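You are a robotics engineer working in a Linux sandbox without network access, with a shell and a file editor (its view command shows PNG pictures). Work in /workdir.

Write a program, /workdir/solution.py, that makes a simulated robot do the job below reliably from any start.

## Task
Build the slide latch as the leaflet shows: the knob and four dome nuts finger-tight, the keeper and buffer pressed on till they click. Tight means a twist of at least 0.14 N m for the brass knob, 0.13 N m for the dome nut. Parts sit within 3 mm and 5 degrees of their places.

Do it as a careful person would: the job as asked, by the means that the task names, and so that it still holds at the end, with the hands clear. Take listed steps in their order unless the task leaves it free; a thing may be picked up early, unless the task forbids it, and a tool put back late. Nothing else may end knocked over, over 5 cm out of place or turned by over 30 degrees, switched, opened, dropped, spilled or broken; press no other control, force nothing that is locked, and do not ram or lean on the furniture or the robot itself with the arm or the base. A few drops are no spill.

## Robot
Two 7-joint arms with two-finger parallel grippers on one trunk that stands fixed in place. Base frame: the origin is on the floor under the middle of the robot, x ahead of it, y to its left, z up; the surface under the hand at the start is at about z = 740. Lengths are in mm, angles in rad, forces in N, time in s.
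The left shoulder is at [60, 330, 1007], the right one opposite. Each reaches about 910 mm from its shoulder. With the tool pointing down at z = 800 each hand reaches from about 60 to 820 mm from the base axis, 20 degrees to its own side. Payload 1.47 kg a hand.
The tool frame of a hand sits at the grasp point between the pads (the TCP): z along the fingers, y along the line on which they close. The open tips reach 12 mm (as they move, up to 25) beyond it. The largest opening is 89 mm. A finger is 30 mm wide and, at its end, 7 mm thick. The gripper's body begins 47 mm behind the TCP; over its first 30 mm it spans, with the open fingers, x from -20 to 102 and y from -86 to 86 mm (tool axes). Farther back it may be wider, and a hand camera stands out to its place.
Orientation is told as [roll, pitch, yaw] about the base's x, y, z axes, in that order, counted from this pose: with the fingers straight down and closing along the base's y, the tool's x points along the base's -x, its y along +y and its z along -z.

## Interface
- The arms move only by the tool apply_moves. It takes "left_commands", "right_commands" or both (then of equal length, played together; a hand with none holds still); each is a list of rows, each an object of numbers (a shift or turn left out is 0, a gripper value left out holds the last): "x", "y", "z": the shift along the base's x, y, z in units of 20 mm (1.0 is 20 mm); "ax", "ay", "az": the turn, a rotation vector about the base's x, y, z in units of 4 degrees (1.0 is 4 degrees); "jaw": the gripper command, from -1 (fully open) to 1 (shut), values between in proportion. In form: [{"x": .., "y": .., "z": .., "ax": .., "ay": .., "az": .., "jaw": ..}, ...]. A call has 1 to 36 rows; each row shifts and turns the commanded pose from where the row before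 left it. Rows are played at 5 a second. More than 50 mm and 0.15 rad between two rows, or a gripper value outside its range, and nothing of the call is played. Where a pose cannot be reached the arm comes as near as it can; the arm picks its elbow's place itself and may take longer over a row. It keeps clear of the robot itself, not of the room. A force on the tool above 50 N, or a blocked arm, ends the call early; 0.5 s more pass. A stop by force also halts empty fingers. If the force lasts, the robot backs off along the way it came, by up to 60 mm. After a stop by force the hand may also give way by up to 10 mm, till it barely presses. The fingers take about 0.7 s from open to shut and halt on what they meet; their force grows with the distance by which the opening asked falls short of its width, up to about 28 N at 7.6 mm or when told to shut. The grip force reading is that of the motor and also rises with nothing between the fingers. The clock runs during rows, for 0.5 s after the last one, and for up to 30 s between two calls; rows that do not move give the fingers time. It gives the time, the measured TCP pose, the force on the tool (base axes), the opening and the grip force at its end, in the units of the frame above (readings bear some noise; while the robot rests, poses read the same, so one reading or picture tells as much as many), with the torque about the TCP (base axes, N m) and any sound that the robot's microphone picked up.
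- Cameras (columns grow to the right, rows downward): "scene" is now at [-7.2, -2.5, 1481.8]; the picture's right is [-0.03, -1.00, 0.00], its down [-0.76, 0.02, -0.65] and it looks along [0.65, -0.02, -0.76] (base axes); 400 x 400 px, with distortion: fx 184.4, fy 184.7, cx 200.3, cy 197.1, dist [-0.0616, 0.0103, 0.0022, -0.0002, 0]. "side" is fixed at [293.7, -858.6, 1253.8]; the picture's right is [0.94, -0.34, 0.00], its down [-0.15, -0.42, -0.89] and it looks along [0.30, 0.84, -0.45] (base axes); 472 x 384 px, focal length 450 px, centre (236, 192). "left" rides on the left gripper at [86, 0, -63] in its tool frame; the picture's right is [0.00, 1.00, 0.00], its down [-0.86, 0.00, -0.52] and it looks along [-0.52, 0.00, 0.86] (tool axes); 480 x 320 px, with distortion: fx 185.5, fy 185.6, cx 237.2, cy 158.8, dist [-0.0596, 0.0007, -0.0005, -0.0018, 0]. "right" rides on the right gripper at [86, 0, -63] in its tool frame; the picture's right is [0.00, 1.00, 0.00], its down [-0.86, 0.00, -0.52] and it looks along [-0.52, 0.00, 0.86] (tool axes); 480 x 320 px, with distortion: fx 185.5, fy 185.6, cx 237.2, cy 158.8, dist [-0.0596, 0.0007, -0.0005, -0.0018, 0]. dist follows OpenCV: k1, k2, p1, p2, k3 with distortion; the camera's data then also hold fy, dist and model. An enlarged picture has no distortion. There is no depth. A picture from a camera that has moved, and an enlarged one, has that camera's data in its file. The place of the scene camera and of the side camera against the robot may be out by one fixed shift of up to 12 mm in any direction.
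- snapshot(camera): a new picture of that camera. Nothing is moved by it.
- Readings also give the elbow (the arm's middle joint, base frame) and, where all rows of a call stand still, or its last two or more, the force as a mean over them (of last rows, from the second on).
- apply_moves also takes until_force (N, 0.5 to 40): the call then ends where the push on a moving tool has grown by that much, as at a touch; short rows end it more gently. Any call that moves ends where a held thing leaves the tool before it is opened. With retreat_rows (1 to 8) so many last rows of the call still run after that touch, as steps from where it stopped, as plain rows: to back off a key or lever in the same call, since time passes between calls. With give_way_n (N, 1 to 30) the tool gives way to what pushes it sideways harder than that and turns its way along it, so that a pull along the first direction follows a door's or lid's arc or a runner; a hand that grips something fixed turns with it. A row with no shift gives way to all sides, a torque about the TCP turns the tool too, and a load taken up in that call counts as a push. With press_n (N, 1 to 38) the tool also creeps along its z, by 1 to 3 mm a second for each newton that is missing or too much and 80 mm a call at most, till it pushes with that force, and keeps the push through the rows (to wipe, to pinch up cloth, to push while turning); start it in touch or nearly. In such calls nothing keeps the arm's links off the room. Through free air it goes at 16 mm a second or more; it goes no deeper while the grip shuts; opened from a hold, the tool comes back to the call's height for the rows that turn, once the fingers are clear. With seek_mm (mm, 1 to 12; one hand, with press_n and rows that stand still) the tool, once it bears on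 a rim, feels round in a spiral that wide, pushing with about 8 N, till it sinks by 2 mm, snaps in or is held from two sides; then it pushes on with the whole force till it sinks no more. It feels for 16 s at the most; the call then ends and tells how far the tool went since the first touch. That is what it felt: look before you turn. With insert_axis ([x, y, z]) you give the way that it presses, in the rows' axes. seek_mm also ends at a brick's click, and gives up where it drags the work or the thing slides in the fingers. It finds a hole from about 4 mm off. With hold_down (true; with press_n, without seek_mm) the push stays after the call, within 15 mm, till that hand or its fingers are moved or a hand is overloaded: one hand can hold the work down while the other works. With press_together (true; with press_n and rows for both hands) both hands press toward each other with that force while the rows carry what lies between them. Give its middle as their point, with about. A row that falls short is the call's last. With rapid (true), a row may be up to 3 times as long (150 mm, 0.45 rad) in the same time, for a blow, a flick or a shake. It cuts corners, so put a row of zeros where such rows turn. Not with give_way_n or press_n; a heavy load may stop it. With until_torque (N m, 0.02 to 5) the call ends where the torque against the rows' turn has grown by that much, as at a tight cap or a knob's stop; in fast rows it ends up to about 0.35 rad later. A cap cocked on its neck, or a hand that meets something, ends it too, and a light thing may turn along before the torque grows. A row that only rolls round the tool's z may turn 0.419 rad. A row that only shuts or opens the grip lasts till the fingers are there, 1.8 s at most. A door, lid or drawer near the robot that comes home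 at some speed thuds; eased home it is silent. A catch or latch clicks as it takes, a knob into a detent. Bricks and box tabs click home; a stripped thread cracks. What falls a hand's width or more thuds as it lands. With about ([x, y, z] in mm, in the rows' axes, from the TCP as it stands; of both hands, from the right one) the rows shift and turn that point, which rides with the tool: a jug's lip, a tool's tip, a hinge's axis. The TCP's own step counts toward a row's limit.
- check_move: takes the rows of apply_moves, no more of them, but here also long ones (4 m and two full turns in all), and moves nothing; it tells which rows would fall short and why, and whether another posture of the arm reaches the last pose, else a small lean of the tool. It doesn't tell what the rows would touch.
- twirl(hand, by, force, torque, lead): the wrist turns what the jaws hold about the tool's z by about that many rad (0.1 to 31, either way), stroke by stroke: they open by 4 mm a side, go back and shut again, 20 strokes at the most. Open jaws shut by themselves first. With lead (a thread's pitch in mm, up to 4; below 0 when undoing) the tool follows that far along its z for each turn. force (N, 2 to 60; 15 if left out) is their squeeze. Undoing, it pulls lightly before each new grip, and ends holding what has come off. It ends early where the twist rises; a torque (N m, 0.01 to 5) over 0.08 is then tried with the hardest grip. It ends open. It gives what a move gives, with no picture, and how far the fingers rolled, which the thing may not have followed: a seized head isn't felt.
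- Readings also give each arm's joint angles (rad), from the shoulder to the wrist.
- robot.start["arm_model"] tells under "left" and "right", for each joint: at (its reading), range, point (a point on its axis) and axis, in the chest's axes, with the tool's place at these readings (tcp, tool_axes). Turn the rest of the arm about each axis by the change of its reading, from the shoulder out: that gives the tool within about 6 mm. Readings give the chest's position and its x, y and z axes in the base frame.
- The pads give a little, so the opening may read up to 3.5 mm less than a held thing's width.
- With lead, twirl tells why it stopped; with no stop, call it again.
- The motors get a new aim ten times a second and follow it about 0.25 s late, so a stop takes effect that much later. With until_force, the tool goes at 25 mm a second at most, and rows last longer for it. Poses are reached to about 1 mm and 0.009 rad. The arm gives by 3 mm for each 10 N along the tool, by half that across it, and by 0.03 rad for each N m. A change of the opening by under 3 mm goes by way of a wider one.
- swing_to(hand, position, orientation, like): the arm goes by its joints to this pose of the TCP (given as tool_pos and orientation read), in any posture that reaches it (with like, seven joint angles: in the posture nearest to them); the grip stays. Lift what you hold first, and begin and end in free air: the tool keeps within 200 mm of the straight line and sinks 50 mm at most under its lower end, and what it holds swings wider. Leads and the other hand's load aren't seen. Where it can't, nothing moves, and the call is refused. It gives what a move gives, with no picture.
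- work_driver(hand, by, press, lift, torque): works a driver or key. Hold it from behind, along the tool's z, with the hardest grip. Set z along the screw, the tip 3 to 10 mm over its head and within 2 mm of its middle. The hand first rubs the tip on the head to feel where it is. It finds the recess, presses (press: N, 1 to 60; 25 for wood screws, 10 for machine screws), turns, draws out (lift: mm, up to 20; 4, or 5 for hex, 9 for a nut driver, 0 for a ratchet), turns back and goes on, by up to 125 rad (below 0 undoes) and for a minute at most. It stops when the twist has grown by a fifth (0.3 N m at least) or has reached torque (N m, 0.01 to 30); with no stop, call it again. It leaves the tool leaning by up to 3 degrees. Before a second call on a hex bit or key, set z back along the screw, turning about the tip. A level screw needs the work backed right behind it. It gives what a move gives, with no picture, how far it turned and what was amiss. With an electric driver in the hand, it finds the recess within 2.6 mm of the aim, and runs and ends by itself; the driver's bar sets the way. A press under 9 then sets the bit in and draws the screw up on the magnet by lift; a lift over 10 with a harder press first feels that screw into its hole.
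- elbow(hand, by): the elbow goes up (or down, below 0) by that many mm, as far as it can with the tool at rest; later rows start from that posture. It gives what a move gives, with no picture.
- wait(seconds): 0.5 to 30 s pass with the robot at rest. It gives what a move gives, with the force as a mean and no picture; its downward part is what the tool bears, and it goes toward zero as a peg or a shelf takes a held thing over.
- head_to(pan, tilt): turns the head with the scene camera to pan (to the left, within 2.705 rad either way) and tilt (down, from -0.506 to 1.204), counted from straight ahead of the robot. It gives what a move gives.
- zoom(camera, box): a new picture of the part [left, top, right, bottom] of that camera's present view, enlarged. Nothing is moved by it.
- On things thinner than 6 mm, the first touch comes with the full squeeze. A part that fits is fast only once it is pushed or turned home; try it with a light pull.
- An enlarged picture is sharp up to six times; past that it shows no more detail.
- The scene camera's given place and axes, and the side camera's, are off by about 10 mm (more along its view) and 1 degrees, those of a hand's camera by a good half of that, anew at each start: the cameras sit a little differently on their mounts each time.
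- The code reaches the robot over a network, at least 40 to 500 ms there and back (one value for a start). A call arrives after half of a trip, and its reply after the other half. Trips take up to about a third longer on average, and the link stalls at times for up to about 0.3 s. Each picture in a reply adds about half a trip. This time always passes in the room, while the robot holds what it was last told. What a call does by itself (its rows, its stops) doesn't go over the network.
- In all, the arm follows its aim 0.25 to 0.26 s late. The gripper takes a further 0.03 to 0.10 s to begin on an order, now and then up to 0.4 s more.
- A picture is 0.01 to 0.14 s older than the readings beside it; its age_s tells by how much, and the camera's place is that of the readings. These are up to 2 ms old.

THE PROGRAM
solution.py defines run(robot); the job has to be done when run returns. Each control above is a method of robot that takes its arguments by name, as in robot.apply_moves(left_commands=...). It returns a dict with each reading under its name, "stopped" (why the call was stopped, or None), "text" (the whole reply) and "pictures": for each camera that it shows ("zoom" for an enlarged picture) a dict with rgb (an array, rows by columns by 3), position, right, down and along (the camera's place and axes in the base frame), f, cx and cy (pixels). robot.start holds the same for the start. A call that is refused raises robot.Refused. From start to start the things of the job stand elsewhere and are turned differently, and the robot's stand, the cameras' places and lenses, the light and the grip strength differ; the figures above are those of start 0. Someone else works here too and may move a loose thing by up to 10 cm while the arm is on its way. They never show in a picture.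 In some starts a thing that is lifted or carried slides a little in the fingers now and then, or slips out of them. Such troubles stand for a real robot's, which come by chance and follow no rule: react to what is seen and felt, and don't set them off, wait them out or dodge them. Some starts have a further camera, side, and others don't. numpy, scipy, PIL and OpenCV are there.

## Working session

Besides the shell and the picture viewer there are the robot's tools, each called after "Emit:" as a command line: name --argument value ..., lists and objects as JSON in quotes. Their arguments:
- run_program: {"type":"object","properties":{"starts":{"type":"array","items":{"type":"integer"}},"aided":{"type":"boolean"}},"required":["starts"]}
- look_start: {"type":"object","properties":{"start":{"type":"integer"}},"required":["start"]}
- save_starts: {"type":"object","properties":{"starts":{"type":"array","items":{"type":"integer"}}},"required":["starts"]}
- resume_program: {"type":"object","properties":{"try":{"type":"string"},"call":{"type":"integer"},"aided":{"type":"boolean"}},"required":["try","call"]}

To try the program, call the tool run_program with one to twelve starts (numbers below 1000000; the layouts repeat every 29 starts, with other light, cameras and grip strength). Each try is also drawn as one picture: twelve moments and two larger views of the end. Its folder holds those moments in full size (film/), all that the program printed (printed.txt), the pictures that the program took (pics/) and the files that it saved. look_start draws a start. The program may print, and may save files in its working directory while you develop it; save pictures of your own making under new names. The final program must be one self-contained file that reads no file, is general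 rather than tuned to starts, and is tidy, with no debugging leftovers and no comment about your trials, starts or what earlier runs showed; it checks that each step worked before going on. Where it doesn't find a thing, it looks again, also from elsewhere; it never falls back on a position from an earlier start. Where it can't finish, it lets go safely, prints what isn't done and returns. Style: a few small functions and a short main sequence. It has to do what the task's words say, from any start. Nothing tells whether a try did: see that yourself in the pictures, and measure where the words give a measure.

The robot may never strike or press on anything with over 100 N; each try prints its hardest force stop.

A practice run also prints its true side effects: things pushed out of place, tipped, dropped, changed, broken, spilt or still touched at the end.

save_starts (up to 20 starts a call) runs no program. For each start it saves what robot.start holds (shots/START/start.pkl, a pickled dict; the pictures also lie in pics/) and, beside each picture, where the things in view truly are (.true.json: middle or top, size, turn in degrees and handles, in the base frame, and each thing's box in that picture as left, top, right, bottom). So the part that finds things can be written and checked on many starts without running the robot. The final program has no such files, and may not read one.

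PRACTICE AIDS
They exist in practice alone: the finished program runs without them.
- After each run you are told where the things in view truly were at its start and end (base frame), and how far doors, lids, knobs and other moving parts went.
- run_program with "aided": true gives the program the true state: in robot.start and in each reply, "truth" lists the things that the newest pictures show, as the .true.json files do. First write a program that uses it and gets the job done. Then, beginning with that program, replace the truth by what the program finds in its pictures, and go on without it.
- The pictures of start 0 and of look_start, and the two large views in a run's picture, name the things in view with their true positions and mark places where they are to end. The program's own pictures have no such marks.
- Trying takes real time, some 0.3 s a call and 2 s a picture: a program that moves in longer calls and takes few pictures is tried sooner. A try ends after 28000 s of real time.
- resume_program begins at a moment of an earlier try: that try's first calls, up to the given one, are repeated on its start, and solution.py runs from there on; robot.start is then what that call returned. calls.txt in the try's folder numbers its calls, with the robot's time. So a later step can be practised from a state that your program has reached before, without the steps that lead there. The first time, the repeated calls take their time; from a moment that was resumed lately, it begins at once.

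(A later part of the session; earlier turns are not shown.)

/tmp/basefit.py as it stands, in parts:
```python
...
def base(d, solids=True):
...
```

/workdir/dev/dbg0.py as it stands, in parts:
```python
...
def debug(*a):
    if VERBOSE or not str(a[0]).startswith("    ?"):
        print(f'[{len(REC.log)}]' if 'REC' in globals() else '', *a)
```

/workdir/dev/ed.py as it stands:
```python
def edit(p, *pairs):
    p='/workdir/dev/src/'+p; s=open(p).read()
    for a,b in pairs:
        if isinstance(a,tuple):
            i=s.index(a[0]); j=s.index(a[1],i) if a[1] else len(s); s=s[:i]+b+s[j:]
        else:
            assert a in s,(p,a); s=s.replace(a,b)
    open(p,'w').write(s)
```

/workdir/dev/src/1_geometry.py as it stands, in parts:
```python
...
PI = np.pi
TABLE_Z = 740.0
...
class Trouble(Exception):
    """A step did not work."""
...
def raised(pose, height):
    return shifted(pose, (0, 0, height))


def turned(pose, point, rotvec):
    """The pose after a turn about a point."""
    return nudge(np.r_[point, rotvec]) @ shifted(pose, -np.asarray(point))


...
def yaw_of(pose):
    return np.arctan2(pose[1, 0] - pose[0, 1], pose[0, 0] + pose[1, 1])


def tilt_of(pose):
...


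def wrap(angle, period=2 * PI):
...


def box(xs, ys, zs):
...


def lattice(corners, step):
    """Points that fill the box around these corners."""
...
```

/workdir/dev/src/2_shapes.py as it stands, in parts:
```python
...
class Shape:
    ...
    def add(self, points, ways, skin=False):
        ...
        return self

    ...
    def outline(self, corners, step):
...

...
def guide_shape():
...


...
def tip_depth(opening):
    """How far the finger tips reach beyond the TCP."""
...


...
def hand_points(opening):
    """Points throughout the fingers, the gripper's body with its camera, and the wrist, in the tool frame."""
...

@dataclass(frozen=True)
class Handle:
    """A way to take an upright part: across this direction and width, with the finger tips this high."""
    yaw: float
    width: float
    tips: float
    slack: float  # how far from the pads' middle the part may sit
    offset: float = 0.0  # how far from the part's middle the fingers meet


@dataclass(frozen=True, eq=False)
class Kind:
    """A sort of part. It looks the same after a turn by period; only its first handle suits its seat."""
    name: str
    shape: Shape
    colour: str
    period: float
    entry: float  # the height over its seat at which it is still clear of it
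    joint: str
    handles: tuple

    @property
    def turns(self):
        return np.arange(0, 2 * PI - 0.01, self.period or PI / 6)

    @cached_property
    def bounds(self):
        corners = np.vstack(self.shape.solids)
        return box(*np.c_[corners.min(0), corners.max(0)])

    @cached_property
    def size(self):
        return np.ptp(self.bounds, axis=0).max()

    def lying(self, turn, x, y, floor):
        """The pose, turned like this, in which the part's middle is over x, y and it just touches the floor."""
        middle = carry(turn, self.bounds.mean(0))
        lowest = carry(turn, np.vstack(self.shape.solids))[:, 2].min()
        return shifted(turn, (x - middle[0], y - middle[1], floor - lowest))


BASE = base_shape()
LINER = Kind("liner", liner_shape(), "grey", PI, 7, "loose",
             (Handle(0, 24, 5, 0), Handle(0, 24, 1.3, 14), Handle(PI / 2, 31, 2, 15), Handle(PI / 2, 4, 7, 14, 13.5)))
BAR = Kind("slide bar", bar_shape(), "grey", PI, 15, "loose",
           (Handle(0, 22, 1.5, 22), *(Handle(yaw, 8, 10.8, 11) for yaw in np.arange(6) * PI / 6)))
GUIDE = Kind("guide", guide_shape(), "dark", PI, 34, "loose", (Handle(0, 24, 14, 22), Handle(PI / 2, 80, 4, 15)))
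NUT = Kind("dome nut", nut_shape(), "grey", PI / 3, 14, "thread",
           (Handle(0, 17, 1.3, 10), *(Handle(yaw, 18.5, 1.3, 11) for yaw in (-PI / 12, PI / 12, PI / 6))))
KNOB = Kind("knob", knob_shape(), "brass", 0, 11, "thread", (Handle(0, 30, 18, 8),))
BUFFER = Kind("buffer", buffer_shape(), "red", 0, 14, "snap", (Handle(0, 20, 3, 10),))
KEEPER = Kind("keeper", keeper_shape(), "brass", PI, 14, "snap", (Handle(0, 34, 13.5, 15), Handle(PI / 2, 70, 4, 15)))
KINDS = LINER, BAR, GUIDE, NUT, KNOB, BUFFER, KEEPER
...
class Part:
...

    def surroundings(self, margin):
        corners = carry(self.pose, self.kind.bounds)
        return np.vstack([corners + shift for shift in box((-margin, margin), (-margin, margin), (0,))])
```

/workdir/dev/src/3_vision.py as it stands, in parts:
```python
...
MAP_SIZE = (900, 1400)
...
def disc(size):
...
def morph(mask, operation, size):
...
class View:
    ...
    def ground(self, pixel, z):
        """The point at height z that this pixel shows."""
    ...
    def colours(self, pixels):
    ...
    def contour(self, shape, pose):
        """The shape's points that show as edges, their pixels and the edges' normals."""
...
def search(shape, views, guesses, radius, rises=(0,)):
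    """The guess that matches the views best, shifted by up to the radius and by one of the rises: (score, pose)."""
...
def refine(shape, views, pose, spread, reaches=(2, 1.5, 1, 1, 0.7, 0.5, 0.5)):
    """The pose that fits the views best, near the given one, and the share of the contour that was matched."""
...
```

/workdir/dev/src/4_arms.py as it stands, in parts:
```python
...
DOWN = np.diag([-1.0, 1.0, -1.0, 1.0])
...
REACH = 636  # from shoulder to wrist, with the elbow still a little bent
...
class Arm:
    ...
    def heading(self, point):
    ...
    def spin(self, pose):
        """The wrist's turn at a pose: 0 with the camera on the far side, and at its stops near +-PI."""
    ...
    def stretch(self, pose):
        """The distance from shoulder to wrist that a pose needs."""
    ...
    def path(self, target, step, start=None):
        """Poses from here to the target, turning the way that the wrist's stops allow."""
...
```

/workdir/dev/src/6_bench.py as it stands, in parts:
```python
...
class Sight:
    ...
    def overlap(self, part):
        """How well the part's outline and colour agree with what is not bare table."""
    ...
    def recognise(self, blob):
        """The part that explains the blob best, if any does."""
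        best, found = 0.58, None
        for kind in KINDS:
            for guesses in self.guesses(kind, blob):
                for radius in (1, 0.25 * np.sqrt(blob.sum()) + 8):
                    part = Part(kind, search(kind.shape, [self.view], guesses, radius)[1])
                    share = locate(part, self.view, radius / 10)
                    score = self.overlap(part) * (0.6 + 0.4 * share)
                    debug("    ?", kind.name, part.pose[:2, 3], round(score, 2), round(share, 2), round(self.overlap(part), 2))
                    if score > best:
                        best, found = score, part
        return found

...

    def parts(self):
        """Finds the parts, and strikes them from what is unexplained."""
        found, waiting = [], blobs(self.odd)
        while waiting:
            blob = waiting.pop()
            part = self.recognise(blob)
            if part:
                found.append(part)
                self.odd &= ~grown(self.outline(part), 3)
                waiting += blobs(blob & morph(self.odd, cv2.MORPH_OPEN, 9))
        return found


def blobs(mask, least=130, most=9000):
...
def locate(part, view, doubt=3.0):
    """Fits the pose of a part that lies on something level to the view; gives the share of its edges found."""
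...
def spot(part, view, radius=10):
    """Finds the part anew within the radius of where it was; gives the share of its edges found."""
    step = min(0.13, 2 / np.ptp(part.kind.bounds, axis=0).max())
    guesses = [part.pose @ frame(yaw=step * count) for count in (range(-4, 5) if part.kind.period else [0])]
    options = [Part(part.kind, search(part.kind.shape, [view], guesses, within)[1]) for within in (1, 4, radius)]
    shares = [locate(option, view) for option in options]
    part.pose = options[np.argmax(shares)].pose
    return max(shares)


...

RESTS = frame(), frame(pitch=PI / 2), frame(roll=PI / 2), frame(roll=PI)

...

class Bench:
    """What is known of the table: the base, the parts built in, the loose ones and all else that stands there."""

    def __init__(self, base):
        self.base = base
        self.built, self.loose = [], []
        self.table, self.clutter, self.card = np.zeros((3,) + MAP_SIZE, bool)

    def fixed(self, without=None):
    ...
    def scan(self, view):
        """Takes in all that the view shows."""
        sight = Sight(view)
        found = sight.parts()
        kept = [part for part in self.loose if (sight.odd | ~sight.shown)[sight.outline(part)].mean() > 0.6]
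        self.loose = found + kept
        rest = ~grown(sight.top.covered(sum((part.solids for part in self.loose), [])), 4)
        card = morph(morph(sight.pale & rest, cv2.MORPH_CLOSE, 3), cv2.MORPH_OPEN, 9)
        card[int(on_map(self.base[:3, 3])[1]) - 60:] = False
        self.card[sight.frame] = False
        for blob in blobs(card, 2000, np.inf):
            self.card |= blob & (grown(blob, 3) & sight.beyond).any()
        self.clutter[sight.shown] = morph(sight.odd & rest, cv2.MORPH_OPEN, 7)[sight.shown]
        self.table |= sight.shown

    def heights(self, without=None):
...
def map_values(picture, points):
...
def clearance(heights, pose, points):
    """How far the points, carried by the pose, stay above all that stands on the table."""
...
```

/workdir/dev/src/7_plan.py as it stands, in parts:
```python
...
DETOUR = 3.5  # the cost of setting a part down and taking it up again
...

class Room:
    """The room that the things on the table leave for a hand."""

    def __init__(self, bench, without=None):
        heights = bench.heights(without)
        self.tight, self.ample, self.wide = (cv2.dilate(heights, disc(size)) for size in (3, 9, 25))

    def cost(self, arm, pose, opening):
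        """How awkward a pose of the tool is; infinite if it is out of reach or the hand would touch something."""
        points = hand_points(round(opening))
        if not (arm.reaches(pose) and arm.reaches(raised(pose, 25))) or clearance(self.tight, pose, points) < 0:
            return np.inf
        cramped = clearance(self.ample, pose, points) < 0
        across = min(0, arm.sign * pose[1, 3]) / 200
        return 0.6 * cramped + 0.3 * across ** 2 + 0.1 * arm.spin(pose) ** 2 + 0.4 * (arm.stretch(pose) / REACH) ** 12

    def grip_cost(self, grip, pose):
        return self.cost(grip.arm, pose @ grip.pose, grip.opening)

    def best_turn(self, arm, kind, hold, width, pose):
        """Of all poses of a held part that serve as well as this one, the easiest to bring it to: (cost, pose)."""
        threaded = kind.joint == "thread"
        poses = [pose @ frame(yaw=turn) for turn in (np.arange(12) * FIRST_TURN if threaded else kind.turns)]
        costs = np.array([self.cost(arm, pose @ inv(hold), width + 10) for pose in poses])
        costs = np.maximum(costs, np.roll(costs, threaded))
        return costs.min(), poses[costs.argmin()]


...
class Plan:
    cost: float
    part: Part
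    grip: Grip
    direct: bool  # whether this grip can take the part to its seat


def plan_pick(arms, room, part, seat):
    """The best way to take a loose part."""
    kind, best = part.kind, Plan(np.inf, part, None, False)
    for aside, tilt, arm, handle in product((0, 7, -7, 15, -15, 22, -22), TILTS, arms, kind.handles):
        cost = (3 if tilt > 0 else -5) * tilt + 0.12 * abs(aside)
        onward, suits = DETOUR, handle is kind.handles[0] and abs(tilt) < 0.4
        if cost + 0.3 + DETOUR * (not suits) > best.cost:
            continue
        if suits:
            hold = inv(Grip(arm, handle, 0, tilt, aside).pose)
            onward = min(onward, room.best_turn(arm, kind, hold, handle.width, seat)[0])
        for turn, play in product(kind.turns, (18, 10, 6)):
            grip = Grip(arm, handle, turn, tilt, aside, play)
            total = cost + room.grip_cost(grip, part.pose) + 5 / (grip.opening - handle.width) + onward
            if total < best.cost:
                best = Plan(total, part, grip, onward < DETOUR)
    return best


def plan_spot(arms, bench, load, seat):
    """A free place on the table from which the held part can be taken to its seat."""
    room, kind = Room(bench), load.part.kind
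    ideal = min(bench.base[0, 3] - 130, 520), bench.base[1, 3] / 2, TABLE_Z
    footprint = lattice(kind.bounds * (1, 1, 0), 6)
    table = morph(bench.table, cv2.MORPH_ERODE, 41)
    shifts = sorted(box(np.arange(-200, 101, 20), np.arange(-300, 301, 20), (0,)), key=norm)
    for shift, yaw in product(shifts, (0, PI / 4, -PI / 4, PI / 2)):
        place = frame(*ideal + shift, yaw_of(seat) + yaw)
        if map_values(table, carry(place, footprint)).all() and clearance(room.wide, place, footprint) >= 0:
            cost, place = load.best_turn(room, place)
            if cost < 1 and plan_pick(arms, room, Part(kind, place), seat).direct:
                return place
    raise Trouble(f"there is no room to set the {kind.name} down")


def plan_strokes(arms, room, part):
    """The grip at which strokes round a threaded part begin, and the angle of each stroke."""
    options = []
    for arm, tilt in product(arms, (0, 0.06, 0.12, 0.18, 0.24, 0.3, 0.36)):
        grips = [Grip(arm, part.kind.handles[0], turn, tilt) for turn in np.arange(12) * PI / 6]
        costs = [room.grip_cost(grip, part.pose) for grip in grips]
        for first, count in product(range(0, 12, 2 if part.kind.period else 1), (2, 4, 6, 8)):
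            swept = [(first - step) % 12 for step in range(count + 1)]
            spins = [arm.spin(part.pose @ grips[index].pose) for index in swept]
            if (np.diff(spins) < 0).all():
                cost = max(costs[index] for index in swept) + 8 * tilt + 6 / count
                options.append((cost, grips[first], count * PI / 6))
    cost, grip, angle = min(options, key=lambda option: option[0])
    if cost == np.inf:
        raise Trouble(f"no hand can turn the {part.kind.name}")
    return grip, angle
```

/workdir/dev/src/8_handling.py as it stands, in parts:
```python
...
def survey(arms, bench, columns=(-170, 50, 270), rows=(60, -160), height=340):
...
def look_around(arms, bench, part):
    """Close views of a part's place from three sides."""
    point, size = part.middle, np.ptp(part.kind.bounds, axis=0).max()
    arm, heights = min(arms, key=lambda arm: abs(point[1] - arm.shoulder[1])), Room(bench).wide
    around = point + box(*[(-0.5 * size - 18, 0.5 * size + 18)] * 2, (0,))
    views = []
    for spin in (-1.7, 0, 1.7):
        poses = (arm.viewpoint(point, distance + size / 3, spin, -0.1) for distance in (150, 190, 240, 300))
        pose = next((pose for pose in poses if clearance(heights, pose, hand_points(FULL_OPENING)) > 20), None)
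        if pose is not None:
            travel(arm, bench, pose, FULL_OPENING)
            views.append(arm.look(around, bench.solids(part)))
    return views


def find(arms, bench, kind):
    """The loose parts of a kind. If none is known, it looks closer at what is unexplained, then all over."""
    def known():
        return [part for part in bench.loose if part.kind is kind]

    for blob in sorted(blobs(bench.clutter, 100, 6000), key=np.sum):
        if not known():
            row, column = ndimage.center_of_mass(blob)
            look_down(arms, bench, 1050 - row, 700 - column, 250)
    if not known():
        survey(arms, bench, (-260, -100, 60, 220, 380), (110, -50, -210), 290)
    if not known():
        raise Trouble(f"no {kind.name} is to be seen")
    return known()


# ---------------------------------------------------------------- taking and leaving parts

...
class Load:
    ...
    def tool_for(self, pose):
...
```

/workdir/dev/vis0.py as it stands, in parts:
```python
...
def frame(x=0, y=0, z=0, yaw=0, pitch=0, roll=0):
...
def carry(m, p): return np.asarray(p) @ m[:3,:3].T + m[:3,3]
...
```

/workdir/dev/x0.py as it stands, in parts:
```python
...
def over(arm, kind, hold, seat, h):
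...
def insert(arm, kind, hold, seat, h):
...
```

```bash
cd /workdir; grep -h -B5 "cannot be put down" runs/026_*/printed.txt | cut -c1-150; python3 - <<'EOF'
import pickle
s,log=pickle.load(open('/workdir/runs/027_start58/log.pkl','rb'))
m=s['arm_model']['right']
for j in (m['joints'] if isinstance(m,dict) and 'joints' in m else m): print(j)
EOF
cat > /tmp/e.py <<'EOF'
import sys; sys.path.insert(0,'/workdir/dev')
from ed import edit
edit('2_shapes.py',
('''    entry: float  # the height over its seat at which it is still clear of it
''','''    entry: float  # the height over its seat at which it is still clear of it
    waist: float  # the height at which it is taken when it has fallen
'''),
('PI, 7, "loose"','PI, 7, 8, "loose"'),('PI, 15, "loose"','PI, 15, 5, "loose"'),
('guide_shape(), "dark", PI, 34, "loose", (Handle','guide_shape(), "dark", PI, 34, 15, "loose", (Handle'),
('PI / 3, 14, "thread"','PI / 3, 14, 5, "thread"'),('0, 11, "thread"','0, 11, 29, "thread"'),('0, 14, "snap"','0, 14, 9, "snap"'),
('PI, 14, "snap", (Handle','PI, 14, 15, "snap",\n              (Handle'),
('''    def surroundings(self, margin):''','''    @property
    def standing(self):
        """Whether it stands upright on the table."""
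        return tilt_of(self.pose) < 0.1 and self.pose[2, 3] < TABLE_Z + 3

    @property
    def aloft(self):
        """Whether it lies on the base or leans on it."""
        return np.vstack(self.solids)[:, 2].max() > TABLE_Z + 43

    def offset(self, seat):
        """How far it is from the seat, in the seat's axes."""
        return (inv(seat) @ self.pose)[:3, 3]

    def seated(self, seat):
        play = 2.2, 15 if self.kind is BAR else 2.2, 1.8
        aligned = self.kind.period < PI or abs(wrap(yaw_of(self.pose) - yaw_of(seat), PI)) < 0.07
        return (np.abs(self.offset(seat)) < play).all() and tilt_of(self.pose) < 0.06 and aligned

    def surroundings(self, margin):'''))
edit('6_bench.py',
(("        for kind in KINDS:\n            for guesses","    def parts(self):"),'''        for kind, radius in product(KINDS, (1, 0.25 * np.sqrt(blob.sum()) + 8)):
            guesses = self.guesses(kind, blob)
            if guesses:
                part = Part(kind, search(kind.shape, [self.view], guesses, radius)[1])
                share = locate(part, self.view, radius / 10)
                score = self.overlap(part) * (0.6 + 0.4 * share)
                if score > best:
                    best, found = score, part
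        return found

    def guesses(self, kind, blob):
        """Poses in which an upright part of this kind might make up the blob."""
        middle, sides, angle = cv2.minAreaRect(cv2.findNonZero(np.uint8(blob)))
        if not 0.7 < max(sides) / kind.size < 2.2 + 15 / kind.size or self.colours[kind.colour][blob].mean() < 0.2:
            return []
        if kind.size > 60:
            yaws = -np.radians(angle + 90 * (sides[1] > sides[0])) + np.arange(-7, 8) * 2.2 / kind.size
        else:
            yaws = np.arange(0, kind.period + 0.01, 0.13)
        x, y, _ = self.top.ground(np.array(middle), TABLE_Z + kind.bounds[:, 2].mean())
        return [frame(x, y, TABLE_Z, yaw) for yaw in yaws]

'''),
("2 / np.ptp(part.kind.bounds, axis=0).max())","2 / part.kind.size)"),
(("RESTS = frame()","class Bench"),'''RESTS = frame(), frame(pitch=PI / 2), frame(pitch=1.85), frame(pitch=PI), frame(roll=PI / 2)


def rough_poses(part, views, heights):
    """Where a part might lie near its place: the best match for each way of lying and each quarter turn."""
    kind, (x, y, _) = part.kind, part.middle
    floors = map_values(heights, part.middle + lattice(box(*[(-kind.size / 2, kind.size / 2)] * 2, (0,)), 4))
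    rises = np.arange(0, floors.min() - floors.max() - 1, -2)
    leans = np.array((0, 0.35, 0.7) if np.ptp(floors) else (0,)) * min(1, 80 / kind.size)
    for rest, lean, quarter in product(RESTS, leans, range(4)):
        if np.ptp(carry(rest, kind.bounds)[:, 2]) < 45:
            yaws = quarter * PI / 2 + np.arange(0, PI / 2, min(0.2, 5 / kind.size))
            guesses = [kind.lying(frame(yaw=yaw, roll=lean) @ rest, x, y, floors.max()) for yaw in yaws]
            yield search(kind.shape, views, guesses, 11 + kind.size / 5, rises)[1]


def climb(kind, views, pose):
    """Tips and turns a pose by ever smaller steps while it matches the views better."""
    for step in (0.3, 0.3, 0.15, 0.15, 0.07):
        middle = Part(kind, pose).middle
        turns = box(*[(0, -step, step)] * 3) * min(1, 40 / kind.size)
        _, pose = search(kind.shape, views, [turned(pose, middle, turn) for turn in turns], 3, np.arange(-4.5, 5, 1.5))
    return pose


def identify(part, views, heights):
    """Finds how a part lies near its place on this map of heights; gives the share of its edges found."""
    shape, floor = part.kind.shape, cv2.erode(heights, disc(7))

    def judged(pose):
        pose, share = refine(shape, views, pose, (2, 2, 2, 0.1, 0.1, 0.1), (2, 2, 1.5, 1.5, 1, 1, 0.7, 0.5, 0.5))
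        count = sum(len(view.contour(shape, pose)[0]) for view in views)
        sunk = np.clip(-clearance(floor, pose, shape.points) - 1.5, 0, 5)
        return share * count / (count + 30) + 0.05 * (tilt_of(pose) < 0.3) - 0.05 * sunk, share, pose

    options = sorted(map(judged, rough_poses(part, views, heights)), key=lambda option: option[0])
    options += [judged(climb(part.kind, views, pose)) for _, _, pose in options[-3:]]
    for score, share, pose in sorted(options, key=lambda option: -option[0])[:12]: debug("    ? rest", round(score, 2), round(share, 2), Part(part.kind, pose).middle, round(np.degrees(tilt_of(pose))))
    _, share, part.pose = max(options, key=lambda option: option[0])
    return share


'''),
('''        self.table, self.clutter, self.card = np.zeros((3,) + MAP_SIZE, bool)
''','''        self.fallen = set()  # the kinds of which a part may no longer stand upright
        self.picture = None  # of the base, before the present step
        self.table, self.clutter, self.card, self.bare = np.zeros((4,) + MAP_SIZE, bool)
'''),
('''        self.table |= sight.shown
''','''        self.bare |= sight.shown & ~self.table & rest & ~self.clutter
        self.table |= sight.shown

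    def strays(self, kind):
        """Places where a lost part of this kind may lie, first those that were once seen bare."""
        found = [(self.bare[blob].mean(), (1050, 700) - np.array(ndimage.center_of_mass(blob)))
                 for blob in blobs(self.clutter, kind.size ** 2 / 25 + 80, 6000)]
        found += [(0.5, part.middle[:2]) for part in self.loose if map_values(self.bare, [part.middle]).all()]
        return [place for _, place in sorted(found, key=lambda item: -item[0]) if place[1] < self.base[1, 3] + 400]
'''),
("        kept = [part for part in self.loose if (sight.odd | ~sight.shown)[sight.outline(part)].mean() > 0.6]",
 "        kept = [part for part in self.loose\n                if part.aloft or (sight.odd | ~sight.shown)[sight.outline(part)].mean() > 0.6]"),
)
edit('7_plan.py',
("class Room:",'''@dataclass
class WaistGrip(Grip):
    """A grip on a fallen part, tilted about its waist."""
    depth: float = 0  # how far the tips reach beyond the waist
    waist: float = 0

    @cached_property
    def pose(self):
        return (frame(0, 0, self.waist, self.turn + self.handle.yaw + PI / 2, self.tilt) @ DOWN
                @ frame(self.aside, 0, self.depth - tip_depth(self.handle.width)))


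class Room:'''),
('''        return 0.6 * cramped + 0.3 * across ** 2 + 0.1 * arm.spin(pose) ** 2 + 0.4 * (arm.stretch(pose) / REACH) ** 12
''','''        outward, sideways, _ = carry(frame(yaw=-arm.heading(pose[:3, 3])), pose[:3, 2])
        bent = 3 * (min(outward, 0) ** 2 + sideways ** 2) ** 2
        return (0.6 * cramped + 0.3 * across ** 2 + bent + 0.1 * arm.spin(pose) ** 2
                + 0.4 * (arm.stretch(pose) / REACH) ** 12)
'''),
("    direct: bool  # whether this grip can take the part to its seat\n","    detours: int  # how often the part must be set down on the way to its seat\n"),
('''    kind, best = part.kind, Plan(np.inf, part, None, False)
    for aside, tilt, arm''','''    if not part.standing:
        return plan_rescue(arms, room, part)
    kind, best = part.kind, Plan(np.inf, part, None, 9)
    for aside, tilt, arm'''),
("Plan(total, part, grip, onward < DETOUR)","Plan(total, part, grip, int(onward >= DETOUR))"),
(("def plan_spot(","def plan_strokes"),'''def ways_down(kind, hold, width):
    """The ways to leave a held part on the table, the best first: (detours then left, drop, pose)."""
    ways = []
    for quarter in (0, 1, -1, 2):
        rest = kind.lying(frame(roll=quarter * PI / 2) @ frame(yaw=-np.arctan2(hold[1, 1], hold[1, 0])), 0, 0, TABLE_Z)
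        drop = max(0, TABLE_Z + 1.2 - carry(rest @ inv(hold), hand_points(round(width + 10)))[:, 2].min())
        if drop < 14 and np.ptp(carry(rest, kind.bounds)[:, 2]) < 45:
            ways.append((abs(quarter), drop, rest))
    return ways


def plan_rescue(arms, room, part):
    """The best way to take a part that lies on its side, upside down or on the base."""
    kind, best = part.kind, Plan(np.inf, part, None, 9)
    for handle, turn, tilt in product(kind.handles, kind.turns, np.arange(-31, 32) / 10):
        tool = part.pose @ WaistGrip(None, handle, turn, tilt).pose
        if handle.width < 10 or abs(tool[2, 1]) > 0.45 or tool[2, 2] > -0.4:
            continue
        span = np.ptp(carry(frame(yaw=-handle.yaw), kind.bounds)[:, 1])
        for aside, depth in product(np.arange(-3, 4) * max(4, span / 8), (3, 5, 8, 12)):
            hold = inv(WaistGrip(None, handle, turn, tilt, aside, 0, depth, kind.waist).pose)
            cost = 1.5 * (1 + tool[2, 2]) + 2 * abs(tool[2, 1]) + 2 * (aside / (span / 2 + 8)) ** 2 + 4 / depth
            if cost + DETOUR > best.cost or carry(hold, kind.bounds)[:, 2].min() < -42:
                continue
            for left, drop, _ in ways_down(kind, hold, handle.width)[:1]:
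                cost += DETOUR * (1 + 2 * left) + 0.15 * drop
                for arm, play in product(arms, (16, 9)) if cost < best.cost else ():
                    grip = WaistGrip(arm, handle, turn, tilt, aside, play, depth, kind.waist)
                    total = cost + room.grip_cost(grip, part.pose) + 5 / (grip.opening - handle.width)
                    if total < best.cost:
                        best = Plan(total, part, grip, left + 1)
    return best


def free_places(bench, room, kind, rest):
    """Poses on the bare table for a part that rests like this, the handiest first."""
    ideal = min(bench.base[0, 3] - 130, 520), bench.base[1, 3] / 2, 0
    table, footprint = morph(bench.table, cv2.MORPH_ERODE, 41), lattice(carry(rest, kind.bounds), 6)
    for shift in sorted(box(np.arange(-200, 101, 20), np.arange(-300, 301, 20), (0,)), key=norm):
        for yaw in np.arange(8) * PI / 4:
            place = frame(*ideal + shift, yaw)
            if map_values(table, carry(place, footprint)).all() and clearance(room.wide, place, footprint) > -0.1:
                yield place @ rest


def plan_spot(arms, bench, load, seat):
    """A free place on the table for the held part, from which it can be taken on: (pose, drop)."""
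    room, kind, options = Room(bench), load.part.kind, []
    for left, drop, rest in ways_down(kind, load.hold, load.width):
        for place in free_places(bench, room, kind, rest):
            cost = room.cost(load.arm, load.tool_for(raised(place, drop)), load.width + 10)
            if cost < min([option[0] for option in options], default=np.inf) - 0.1:
                further = plan_pick(arms, room, Part(kind, place), seat).detours - left
                options.append((cost + DETOUR * max(further, 0), place, drop))
                if options[-1][0] < 0.9 or len(options) > 30:
                    break
        if options:
            return min(options, key=lambda option: option[0])[1:]
    raise Trouble(f"there is no room to set the {kind.name} down")


'''))
edit('8_handling.py',
("    point, size = part.middle, np.ptp(part.kind.bounds, axis=0).max()","    point, size = part.middle, part.kind.size"),
(("def find(arms, bench, kind):","# ---------------------------------------------------------------- taking"),'''def examine(arms, bench, part):
    """Looks closely how a part lies near its place; tells whether it is there, and notes that."""
    bench.loose = [other for other in bench.loose if other is not part]
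    heights = bench.heights(cluttered=False)
    share = identify(part, look_around(arms, bench, part), heights)
    debug("  examined", part.kind.name, round(share, 2), part.middle, "tilt", round(np.degrees(tilt_of(part.pose))))
    if share < 0.62:
        return False
    if part.standing:
        part.pose = frame(*part.pose[:2, 3], TABLE_Z, yaw_of(part.pose))
    bench.add(part)
    return True


def find(arms, bench, kind, seat):
    """The loose part of this kind to take next. If none is known, it looks at what else lies about, then all over."""
    for wide in (False, True):
        if wide:
            survey(arms, bench, (-260, -100, 60, 220, 380), (110, -50, -210), 290)
        known = [part for part in bench.loose if part.kind is kind]
        for part in sorted(known, key=lambda part: -np.inf if part.aloft else plan_pick(arms, Room(bench, part), part, seat).cost):
            if part.aloft or kind not in bench.fallen or examine(arms, bench, part):
                return part
        for x, y in bench.strays(kind):
            part = Part(kind, kind.lying(frame(), x, y, TABLE_Z))
            bench.loose = [other for other in bench.loose if norm(other.middle[:2] - (x, y)) > 1] 
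            if examine(arms, bench, part):
                return part
    raise Trouble(f"no {kind.name} is to be seen")


'''))
EOF
echo
```

```text
[100]   in hand 0.89 0.95 [-0.12 -0.01 -0.09] [-0.04 -6.61  0.47]
[103]   lower 5 [0.07 0.1  7.26] [-1.1  1.   0.5] []
[104]   seek stopped in row 1 (left hand): it sank and bears again, or is held from two sides; the commanded pose is now the measured one
[105]   lower 5 [-2.76  0.57  6.59] [0.1 0.1 1.1] []
[109]   in hand 0.62 0.95 [0.58 0.03 0.27] [-0.3  48.4   0.14]
Trouble: the liner cannot be put down as it is held.
at
range
point
axis
slides
tcp
tool_axes
```

```bash
cd /workdir; ls; ls -la dev dev/src; ls -la /tmp/e.py; wc -l dev/src/*; nproc; df -h /workdir | tail -1
```

```text
dev
pics
runs
shots
solution.py
start0
dev:
total 172
drwxr-xr-x 4 agent agent  4096 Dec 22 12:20 .
drwxr-xr-x 7 agent agent  4096 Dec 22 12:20 ..
-rwxr-xr-x 1 agent agent   228 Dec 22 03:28 build.sh
-rw-r--r-- 1 agent agent   153 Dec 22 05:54 dbg0.py
-rw-r--r-- 1 agent agent  2134 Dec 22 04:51 debug.py
-rw-r--r-- 1 agent agent  1374 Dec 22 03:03 e1.py
-rw-r--r-- 1 agent agent  1270 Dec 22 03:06 e2.py
-rw-r--r-- 1 agent agent  2424 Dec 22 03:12 e3.py
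-rw-r--r-- 1 agent agent  1938 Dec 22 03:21 e4.py
-rw-r--r-- 1 agent agent   483 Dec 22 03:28 e5.py
-rw-r--r-- 1 agent agent   728 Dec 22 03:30 e6.py
-rw-r--r-- 1 agent agent  1234 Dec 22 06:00 e7.py
-rw-r--r-- 1 agent agent  3735 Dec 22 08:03 e8.py
-rw-r--r-- 1 agent agent   294 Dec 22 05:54 ed.py
-rw-r--r-- 1 agent agent   741 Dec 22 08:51 ev.py
-rw-r--r-- 1 agent agent   311 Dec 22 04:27 heard.py
-rw-r--r-- 1 agent agent  3532 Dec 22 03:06 lib0.py
-rw-r--r-- 1 agent agent  1973 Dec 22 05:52 load.py
-rw-r--r-- 1 agent agent   722 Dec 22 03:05 mont.py
-rw-r--r-- 1 agent agent   714 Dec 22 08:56 showev.py
-rw-r--r-- 1 agent agent   832 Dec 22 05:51 showlog.py
-rw-r--r-- 1 agent agent   399 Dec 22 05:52 showviews.py
drwxr-xr-x 2 agent agent  4096 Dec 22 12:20 src
drwxr-xr-x 2 agent agent  4096 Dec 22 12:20 src_old
-rw-r--r-- 1 agent agent  1038 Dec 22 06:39 t10.py
-rw-r--r-- 1 agent agent  1167 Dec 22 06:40 t11.py
-rw-r--r-- 1 agent agent  1509 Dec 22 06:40 t12.py
-rw-r--r-- 1 agent agent  1511 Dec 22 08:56 t13.py
-rw-r--r-- 1 agent agent  1185 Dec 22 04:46 t4.py
-rw-r--r-- 1 agent agent  1155 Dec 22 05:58 t5.py
-rw-r--r-- 1 agent agent   999 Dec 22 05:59 t6.py
-rw-r--r-- 1 agent agent   832 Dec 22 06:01 t7.py
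-rw-r--r-- 1 agent agent   764 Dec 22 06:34 t8.py
-rw-r--r-- 1 agent agent  1175 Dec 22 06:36 t9.py
-rw-r--r-- 1 agent agent  1005 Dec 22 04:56 t_mc.py
-rw-r--r-- 1 agent agent  1865 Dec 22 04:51 t_plan.py
-rw-r--r-- 1 agent agent  1767 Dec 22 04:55 t_truth.py
-rw-r--r-- 1 agent agent  4908 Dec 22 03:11 vis0.py
-rw-r--r-- 1 agent agent 10114 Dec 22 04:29 x0.py
-rw-r--r-- 1 agent agent   192 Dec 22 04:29 x1.py

dev/src:
total 92
drwxr-xr-x 2 agent agent  4096 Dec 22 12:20 .
drwxr-xr-x 4 agent agent  4096 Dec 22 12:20 ..
-rw-r--r-- 1 agent agent  2370 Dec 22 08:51 1_geometry.py
-rw-r--r-- 1 agent agent 10024 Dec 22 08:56 2_shapes.py
-rw-r--r-- 1 agent agent  9394 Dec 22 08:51 3_vision.py
-rw-r--r-- 1 agent agent  8611 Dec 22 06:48 4_arms.py
-rw-r--r-- 1 agent agent  3201 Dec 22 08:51 5_base.py
-rw-r--r-- 1 agent agent 10796 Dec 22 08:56 6_bench.py
-rw-r--r-- 1 agent agent  5696 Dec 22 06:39 7_plan.py
-rw-r--r-- 1 agent agent 15268 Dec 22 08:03 8_handling.py
-rw-r--r-- 1 agent agent  3741 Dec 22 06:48 9_main.py
-rw-r--r-- 1 agent agent 13440 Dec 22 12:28 /tmp/e.py
   90 dev/src/1_geometry.py
  227 dev/src/2_shapes.py
  189 dev/src/3_vision.py
  173 dev/src/4_arms.py
   60 dev/src/5_base.py
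  204 dev/src/6_bench.py
  117 dev/src/7_plan.py
  362 dev/src/8_handling.py
   96 dev/src/9_main.py
 1518 total
2
/dev/vda        252G  1.8G   80G   3% /
```

```bash
cd /workdir; cat dev/src/1_geometry* dev/src/2_shapes*
```

```text
"""Builds the slide latch: liners, bar, guides, dome nuts, knob, buffer and keeper.

Lengths are in mm and angles in rad. A pose is a 4 x 4 matrix in the robot's base frame.
A part's own frame lies in the middle of its underside, with z up.
"""
from dataclasses import dataclass
from functools import cached_property, lru_cache
from itertools import product

import cv2
import numpy as np
from numpy.linalg import inv, norm
from scipy import ndimage
from scipy.optimize import least_squares
from scipy.spatial import ConvexHull
from scipy.spatial.transform import Rotation

PI = np.pi
TABLE_Z = 740.0
PLATE_Z = TABLE_Z + 35


class Trouble(Exception):
    """A step did not work."""


# ---------------------------------------------------------------- geometry

def frame(x=0.0, y=0.0, z=0.0, yaw=0.0, pitch=0.0, roll=0.0):
    pose = np.eye(4)
    pose[:3, :3] = Rotation.from_euler("xyz", [roll, pitch, yaw]).as_matrix()
    pose[:3, 3] = x, y, z
    return pose


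def nudge(step):
    """The pose for a shift and a rotation vector, six numbers in all."""
    pose = np.eye(4)
    pose[:3, :3] = Rotation.from_rotvec(step[3:6]).as_matrix()
    pose[:3, 3] = step[:3]
    return pose


def carry(pose, points):
    return np.asarray(points, float) @ pose[:3, :3].T + pose[:3, 3]


def shifted(pose, shift):
    pose = pose.copy()
    pose[:3, 3] += shift
    return pose


def raised(pose, height):
    return shifted(pose, (0, 0, height))


def turned(pose, point, rotvec):
    """The pose after a turn about a point."""
    return nudge(np.r_[point, rotvec]) @ shifted(pose, -np.asarray(point))


def shift_between(start, end):
    return end[:3, 3] - start[:3, 3]


def turn_between(start, end):
    return Rotation.from_matrix(end[:3, :3] @ start[:3, :3].T).as_rotvec()


def yaw_of(pose):
    return np.arctan2(pose[1, 0] - pose[0, 1], pose[0, 0] + pose[1, 1])


def tilt_of(pose):
    return np.arccos(np.clip(pose[2, 2], -1, 1))


def wrap(angle, period=2 * PI):
    return (angle + period / 2) % period - period / 2


def box(xs, ys, zs):
    return np.stack(np.meshgrid(xs, ys, zs, indexing="ij"), -1).reshape(-1, 3).astype(float)


def lattice(corners, step):
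    """Points that fill the box around these corners."""
    return box(*(np.linspace(low, high, int((high - low) / step) + 2)
                 for low, high in zip(corners.min(0), corners.max(0))))
# ---------------------------------------------------------------- shapes

class Shape:
    """Points on a thing's sharp edges and round skin, and the convex solids that make up its body."""

    def __init__(self):
        self.points = np.zeros((0, 3))
        self.ways = np.zeros((0, 3))  # the tangent of an edge, the normal of the skin
        self.skin = np.zeros(0, bool)
        self.solids = []

    @cached_property
    def hulls(self):
        return [ConvexHull(corners).equations for corners in self.solids]

    def add(self, points, ways, skin=False):
        self.points = np.vstack([self.points, points])
        self.ways = np.vstack([self.ways, np.broadcast_to(ways, points.shape)])
        self.skin = np.r_[self.skin, np.full(len(points), skin)]
        return self

    def edges(self, starts, ends, step):
        for start, end in zip(starts, ends):
            length = norm(end - start)
            way = (end - start) / length
            self.add(start + np.linspace(1, length - 1, np.clip(int(length / step), 2, 32))[:, None] * way, way)
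        return self

    def outline(self, corners, step):
        corners = np.array(corners, float)
        return self.edges(corners, np.roll(corners, 1, 0), step)

    def prism(self, section, depth, step):
        near = np.array(section, float)
        return self.outline(near, step).outline(near + depth, step).edges(near, near + depth, step)

    def ring(self, x, y, z, radius, count=None):
        angle = np.linspace(0, 2 * PI, count or int(8 + 4 * radius), endpoint=False)
        cos, sin = np.cos(angle), np.sin(angle)
        return self.add(np.c_[x + radius * cos, y + radius * sin, z + 0 * angle], np.c_[-sin, cos, 0 * angle])

    def solid(self, corners):
        self.solids.append(np.array(corners, float))
        return self

    def post(self, x, y, profile):
        angle = np.linspace(0, 2 * PI, 16, endpoint=False)
        return self.solid([(x + r * np.cos(a), y + r * np.sin(a), z) for r, z in profile for a in angle])

    def lathe(self, profile):
        """A convex solid of revolution; the profile lists (radius, z) from below."""
        profile = np.array(profile, float)
        angle = np.linspace(0, 2 * PI, 96, endpoint=False)
        cos, sin = np.cos(angle), np.sin(angle)
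        for (radius, z), slope in zip(profile, np.gradient(profile, axis=0)):
            out, up = slope / norm(slope)
            self.add(np.c_[radius * cos, radius * sin, z + 0 * cos], np.c_[up * cos, up * sin, 0 * cos - out], True)
        return self.post(0, 0, np.vstack([profile[:-1:3], profile[-1]]))


def rectangle(left, right, half, z):
    return [(left, -half, z), (right, -half, z), (right, half, z), (left, half, z)]


def channel_shape(length, outer, inner, back, web, lips, step):
    """A U-section along x: its back, the inner face of its web and its lips lie at these heights."""
    side = [(outer, back), (outer, lips), (inner, lips), (inner, web)]
    section = [(-length / 2, y, z) for y, z in side] + [(-length / 2, -y, z) for y, z in side[::-1]]
    shape, ends = Shape().prism(section, (length, 0, 0), step), (-length / 2, length / 2)
    for sign in (-1, 1):
        shape.solid(box(ends, (sign * inner, sign * outer), (back, lips)))
    return shape.solid(box(ends, (-outer, outer), (back, web)))


def liner_shape():
    return channel_shape(23.9, 15.45, 11.65, 0.1, 5, 15.9, 1.2)


def guide_shape():
    shape = channel_shape(23.7, 39.9, 16.2, 21.8, 13.3, 0.2, 2)
    for y, z in product((-28, 28), (0.2, 21.8)):
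        shape.ring(0, y, z, 5.8)
    return shape


def keeper_shape():
    return channel_shape(33.8, 34.9, 13.5, 21.9, 14.4, 0.1, 2).ring(0, 25, 0.1, 3.6).ring(0, -25, 0.1, 3.6)


def bar_shape():
    shape = Shape().outline(rectangle(-10.9, 10.9, 84.9, 0.4), 2).outline(rectangle(-10.6, 10.6, 84.5, 9.8), 1)
    shape.ring(0, 0, 16.3, 2.9, 36)
    return shape.solid(box((-11, 11), (-85, 85), (0, 10))).post(0, 0, [(3.6, 10), (3.6, 15.5)])


def nut_shape():
    hexagon = np.array([(9.8 * np.cos(a), 9.8 * np.sin(a), 0.1) for a in np.arange(1, 12, 2) * PI / 6])
    shape = Shape().prism(hexagon, (0, 0, 8.2), 1.2).ring(0, 0, 0.1, 5.2).solid(np.vstack([hexagon, hexagon + (0, 0, 8.2)]))
    return shape.lathe([(7.9 * np.cos(a), 10.3 + 8.5 * np.sin(a)) for a in np.linspace(-0.2, 1.4, 17)])


def knob_shape():
    radii = [9.4, 11.6, 13.0, 13.9, 14.5, 14.8, 14.9, 14.95, 15, 15, 14.95, 14.85, 14.65, 14.4, 14, 13.5, 12.9, 12,
             10.4, 7.3]
    shape = Shape().ring(0, 0, 0.1, 4.2).ring(0, 0, 0.1, 12.9).ring(0, 0, 8, 12.9)
    shape.lathe([(13, z) for z in np.linspace(0.5, 7.5, 6)])
    return shape.lathe([(8, z) for z in np.linspace(8, 20, 7)]).lathe(np.c_[radii, np.arange(20.4, 40)])


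def buffer_shape():
    shape = Shape().ring(0, 0, 0.1, 3.6, 36).ring(0, 0, 0.1, 10).ring(0, 0, 15.9, 10).ring(0, 0, 17.9, 7.9)
    return shape.post(0, 0, [(10, 15.9), (7.9, 17.9)]).lathe([(10, z) for z in np.linspace(0.5, 15.9, 11)])


def base_shape():
    """The base with its origin on the plate, midway between the pockets, and x toward the keeper."""
    shape = Shape()
    for left, right, half, z in ((-149.8, 149.8, 54.8, -6.3), (-135, 80, 43, 0), (86, 135, 43, 0)):
        shape.outline(rectangle(left, right, half, z - 0.6), 4).solid(box((left, right), (-half, half), (-35, z)))
    for sign in (-1, 1):
        for x in (-45, 45):
            shape.ring(x, 28 * sign, 29.4, 4).post(x, 28 * sign, [(5, 0), (5, 29)])
        shape.ring(-125, 32 * sign, 0.1, 3.9).ring(0, 34 * sign, 0.1, 3.9)
    for x, y in ((-116, 0), (108, -25), (108, 25)):
        shape.ring(x, y, 9.4, 2.1).post(x, y, [(3, 0), (3, 9)])
    return shape


def tip_depth(opening):
    """How far the finger tips reach beyond the TCP."""
    return np.interp(opening, (22, 36, 45, 67, 89), (25.2, 24.6, 23.7, 19.7, 12))


def finger_solids(opening, margin=0.0):
    """The pads, their backs and the knuckles, in the tool frame."""
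    tip, inner = tip_depth(opening), opening / 2
    pieces = ((15, 0, 7, 0, 39), (9, 5, 12.5, 7, 45), (15, -1, 20, 38, 75))
    return [box((-half - margin, half + margin), (sign * (inner + near - margin), sign * (inner + far + margin)),
                (tip - low + margin, tip - high))
            for half, near, far, low, high in pieces for sign in (-1, 1)]


@lru_cache(None)
def hand_points(opening):
    """Points throughout the fingers, the gripper's body with its camera, and the wrist, in the tool frame."""
    fingers = [lattice(solid, step) for solid, step in zip(finger_solids(opening), (5, 5, 8, 8, 12, 12))]
    body = [lattice(box((-22, 22), (-86, 86), (-47, -77)), 16), lattice(box((66, 114), (-22, 22), (-50, -90)), 20),
            lattice(box((-62, 66), (-24, 24), (-82,)), 20), lattice(box((-40, 40), (-70, 70), (-100,)), 25),
            lattice(box((-65, 65), (-65, 65), (-135, -300)), 45)]
    return np.vstack(fingers + body)


@dataclass(frozen=True)
class Handle:
    """A way to take an upright part: across this direction and width, with the finger tips this high."""
    yaw: float
    width: float
    tips: float
    slack: float  # how far from the pads' middle the part may sit
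    offset: float = 0.0  # how far from the part's middle the fingers meet


@dataclass(frozen=True, eq=False)
class Kind:
    """A sort of part. It looks the same after a turn by period; only its first handle suits its seat."""
    name: str
    shape: Shape
    colour: str
    period: float
    entry: float  # the height over its seat at which it is still clear of it
    joint: str
    handles: tuple

    @property
    def turns(self):
        return np.arange(0, 2 * PI - 0.01, self.period or PI / 6)

    @cached_property
    def bounds(self):
        corners = np.vstack(self.shape.solids)
        return box(*np.c_[corners.min(0), corners.max(0)])

    @cached_property
    def size(self):
        return np.ptp(self.bounds, axis=0).max()

    def lying(self, turn, x, y, floor):
        """The pose, turned like this, in which the part's middle is over x, y and it just touches the floor."""
        middle = carry(turn, self.bounds.mean(0))
        lowest = carry(turn, np.vstack(self.shape.solids))[:, 2].min()
        return shifted(turn, (x - middle[0], y - middle[1], floor - lowest))


BASE = base_shape()
LINER = Kind("liner", liner_shape(), "grey", PI, 7, "loose",
             (Handle(0, 24, 5, 0), Handle(0, 24, 1.3, 14), Handle(PI / 2, 31, 2, 15), Handle(PI / 2, 4, 7, 14, 13.5)))
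BAR = Kind("slide bar", bar_shape(), "grey", PI, 15, "loose",
           (Handle(0, 22, 1.5, 22), *(Handle(yaw, 8, 10.8, 11) for yaw in np.arange(6) * PI / 6)))
GUIDE = Kind("guide", guide_shape(), "dark", PI, 34, "loose", (Handle(0, 24, 14, 22), Handle(PI / 2, 80, 4, 15)))
NUT = Kind("dome nut", nut_shape(), "grey", PI / 3, 14, "thread",
           (Handle(0, 17, 1.3, 10), *(Handle(yaw, 18.5, 1.3, 11) for yaw in (-PI / 12, PI / 12, PI / 6))))
KNOB = Kind("knob", knob_shape(), "brass", 0, 11, "thread", (Handle(0, 30, 18, 8),))
BUFFER = Kind("buffer", buffer_shape(), "red", 0, 14, "snap", (Handle(0, 20, 3, 10),))
KEEPER = Kind("keeper", keeper_shape(), "brass", PI, 14, "snap", (Handle(0, 34, 13.5, 15), Handle(PI / 2, 70, 4, 15)))
KINDS = LINER, BAR, GUIDE, NUT, KNOB, BUFFER, KEEPER

STEPS = [(LINER, frame(-45, 0, -3)), (LINER, frame(45, 0, -3)), (BAR, frame(0, 0, 2, PI / 2)),
         (GUIDE, frame(-45)), (GUIDE, frame(45)), *((NUT, frame(x, y, 22)) for y in (28, -28) for x in (-45, 45)),
         (KNOB, frame(0, 0, 12)), (BUFFER, frame(-116)), (KEEPER, frame(108))]


@dataclass(eq=False)
class Part:
    kind: Kind
    pose: np.ndarray

    @property
    def solids(self):
        return [carry(self.pose, solid) for solid in self.kind.shape.solids]

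    @property
    def middle(self):
        return carry(self.pose, self.kind.bounds.mean(0))

    def surroundings(self, margin):
        corners = carry(self.pose, self.kind.bounds)
        return np.vstack([corners + shift for shift in box((-margin, margin), (-margin, margin), (0,))])
```

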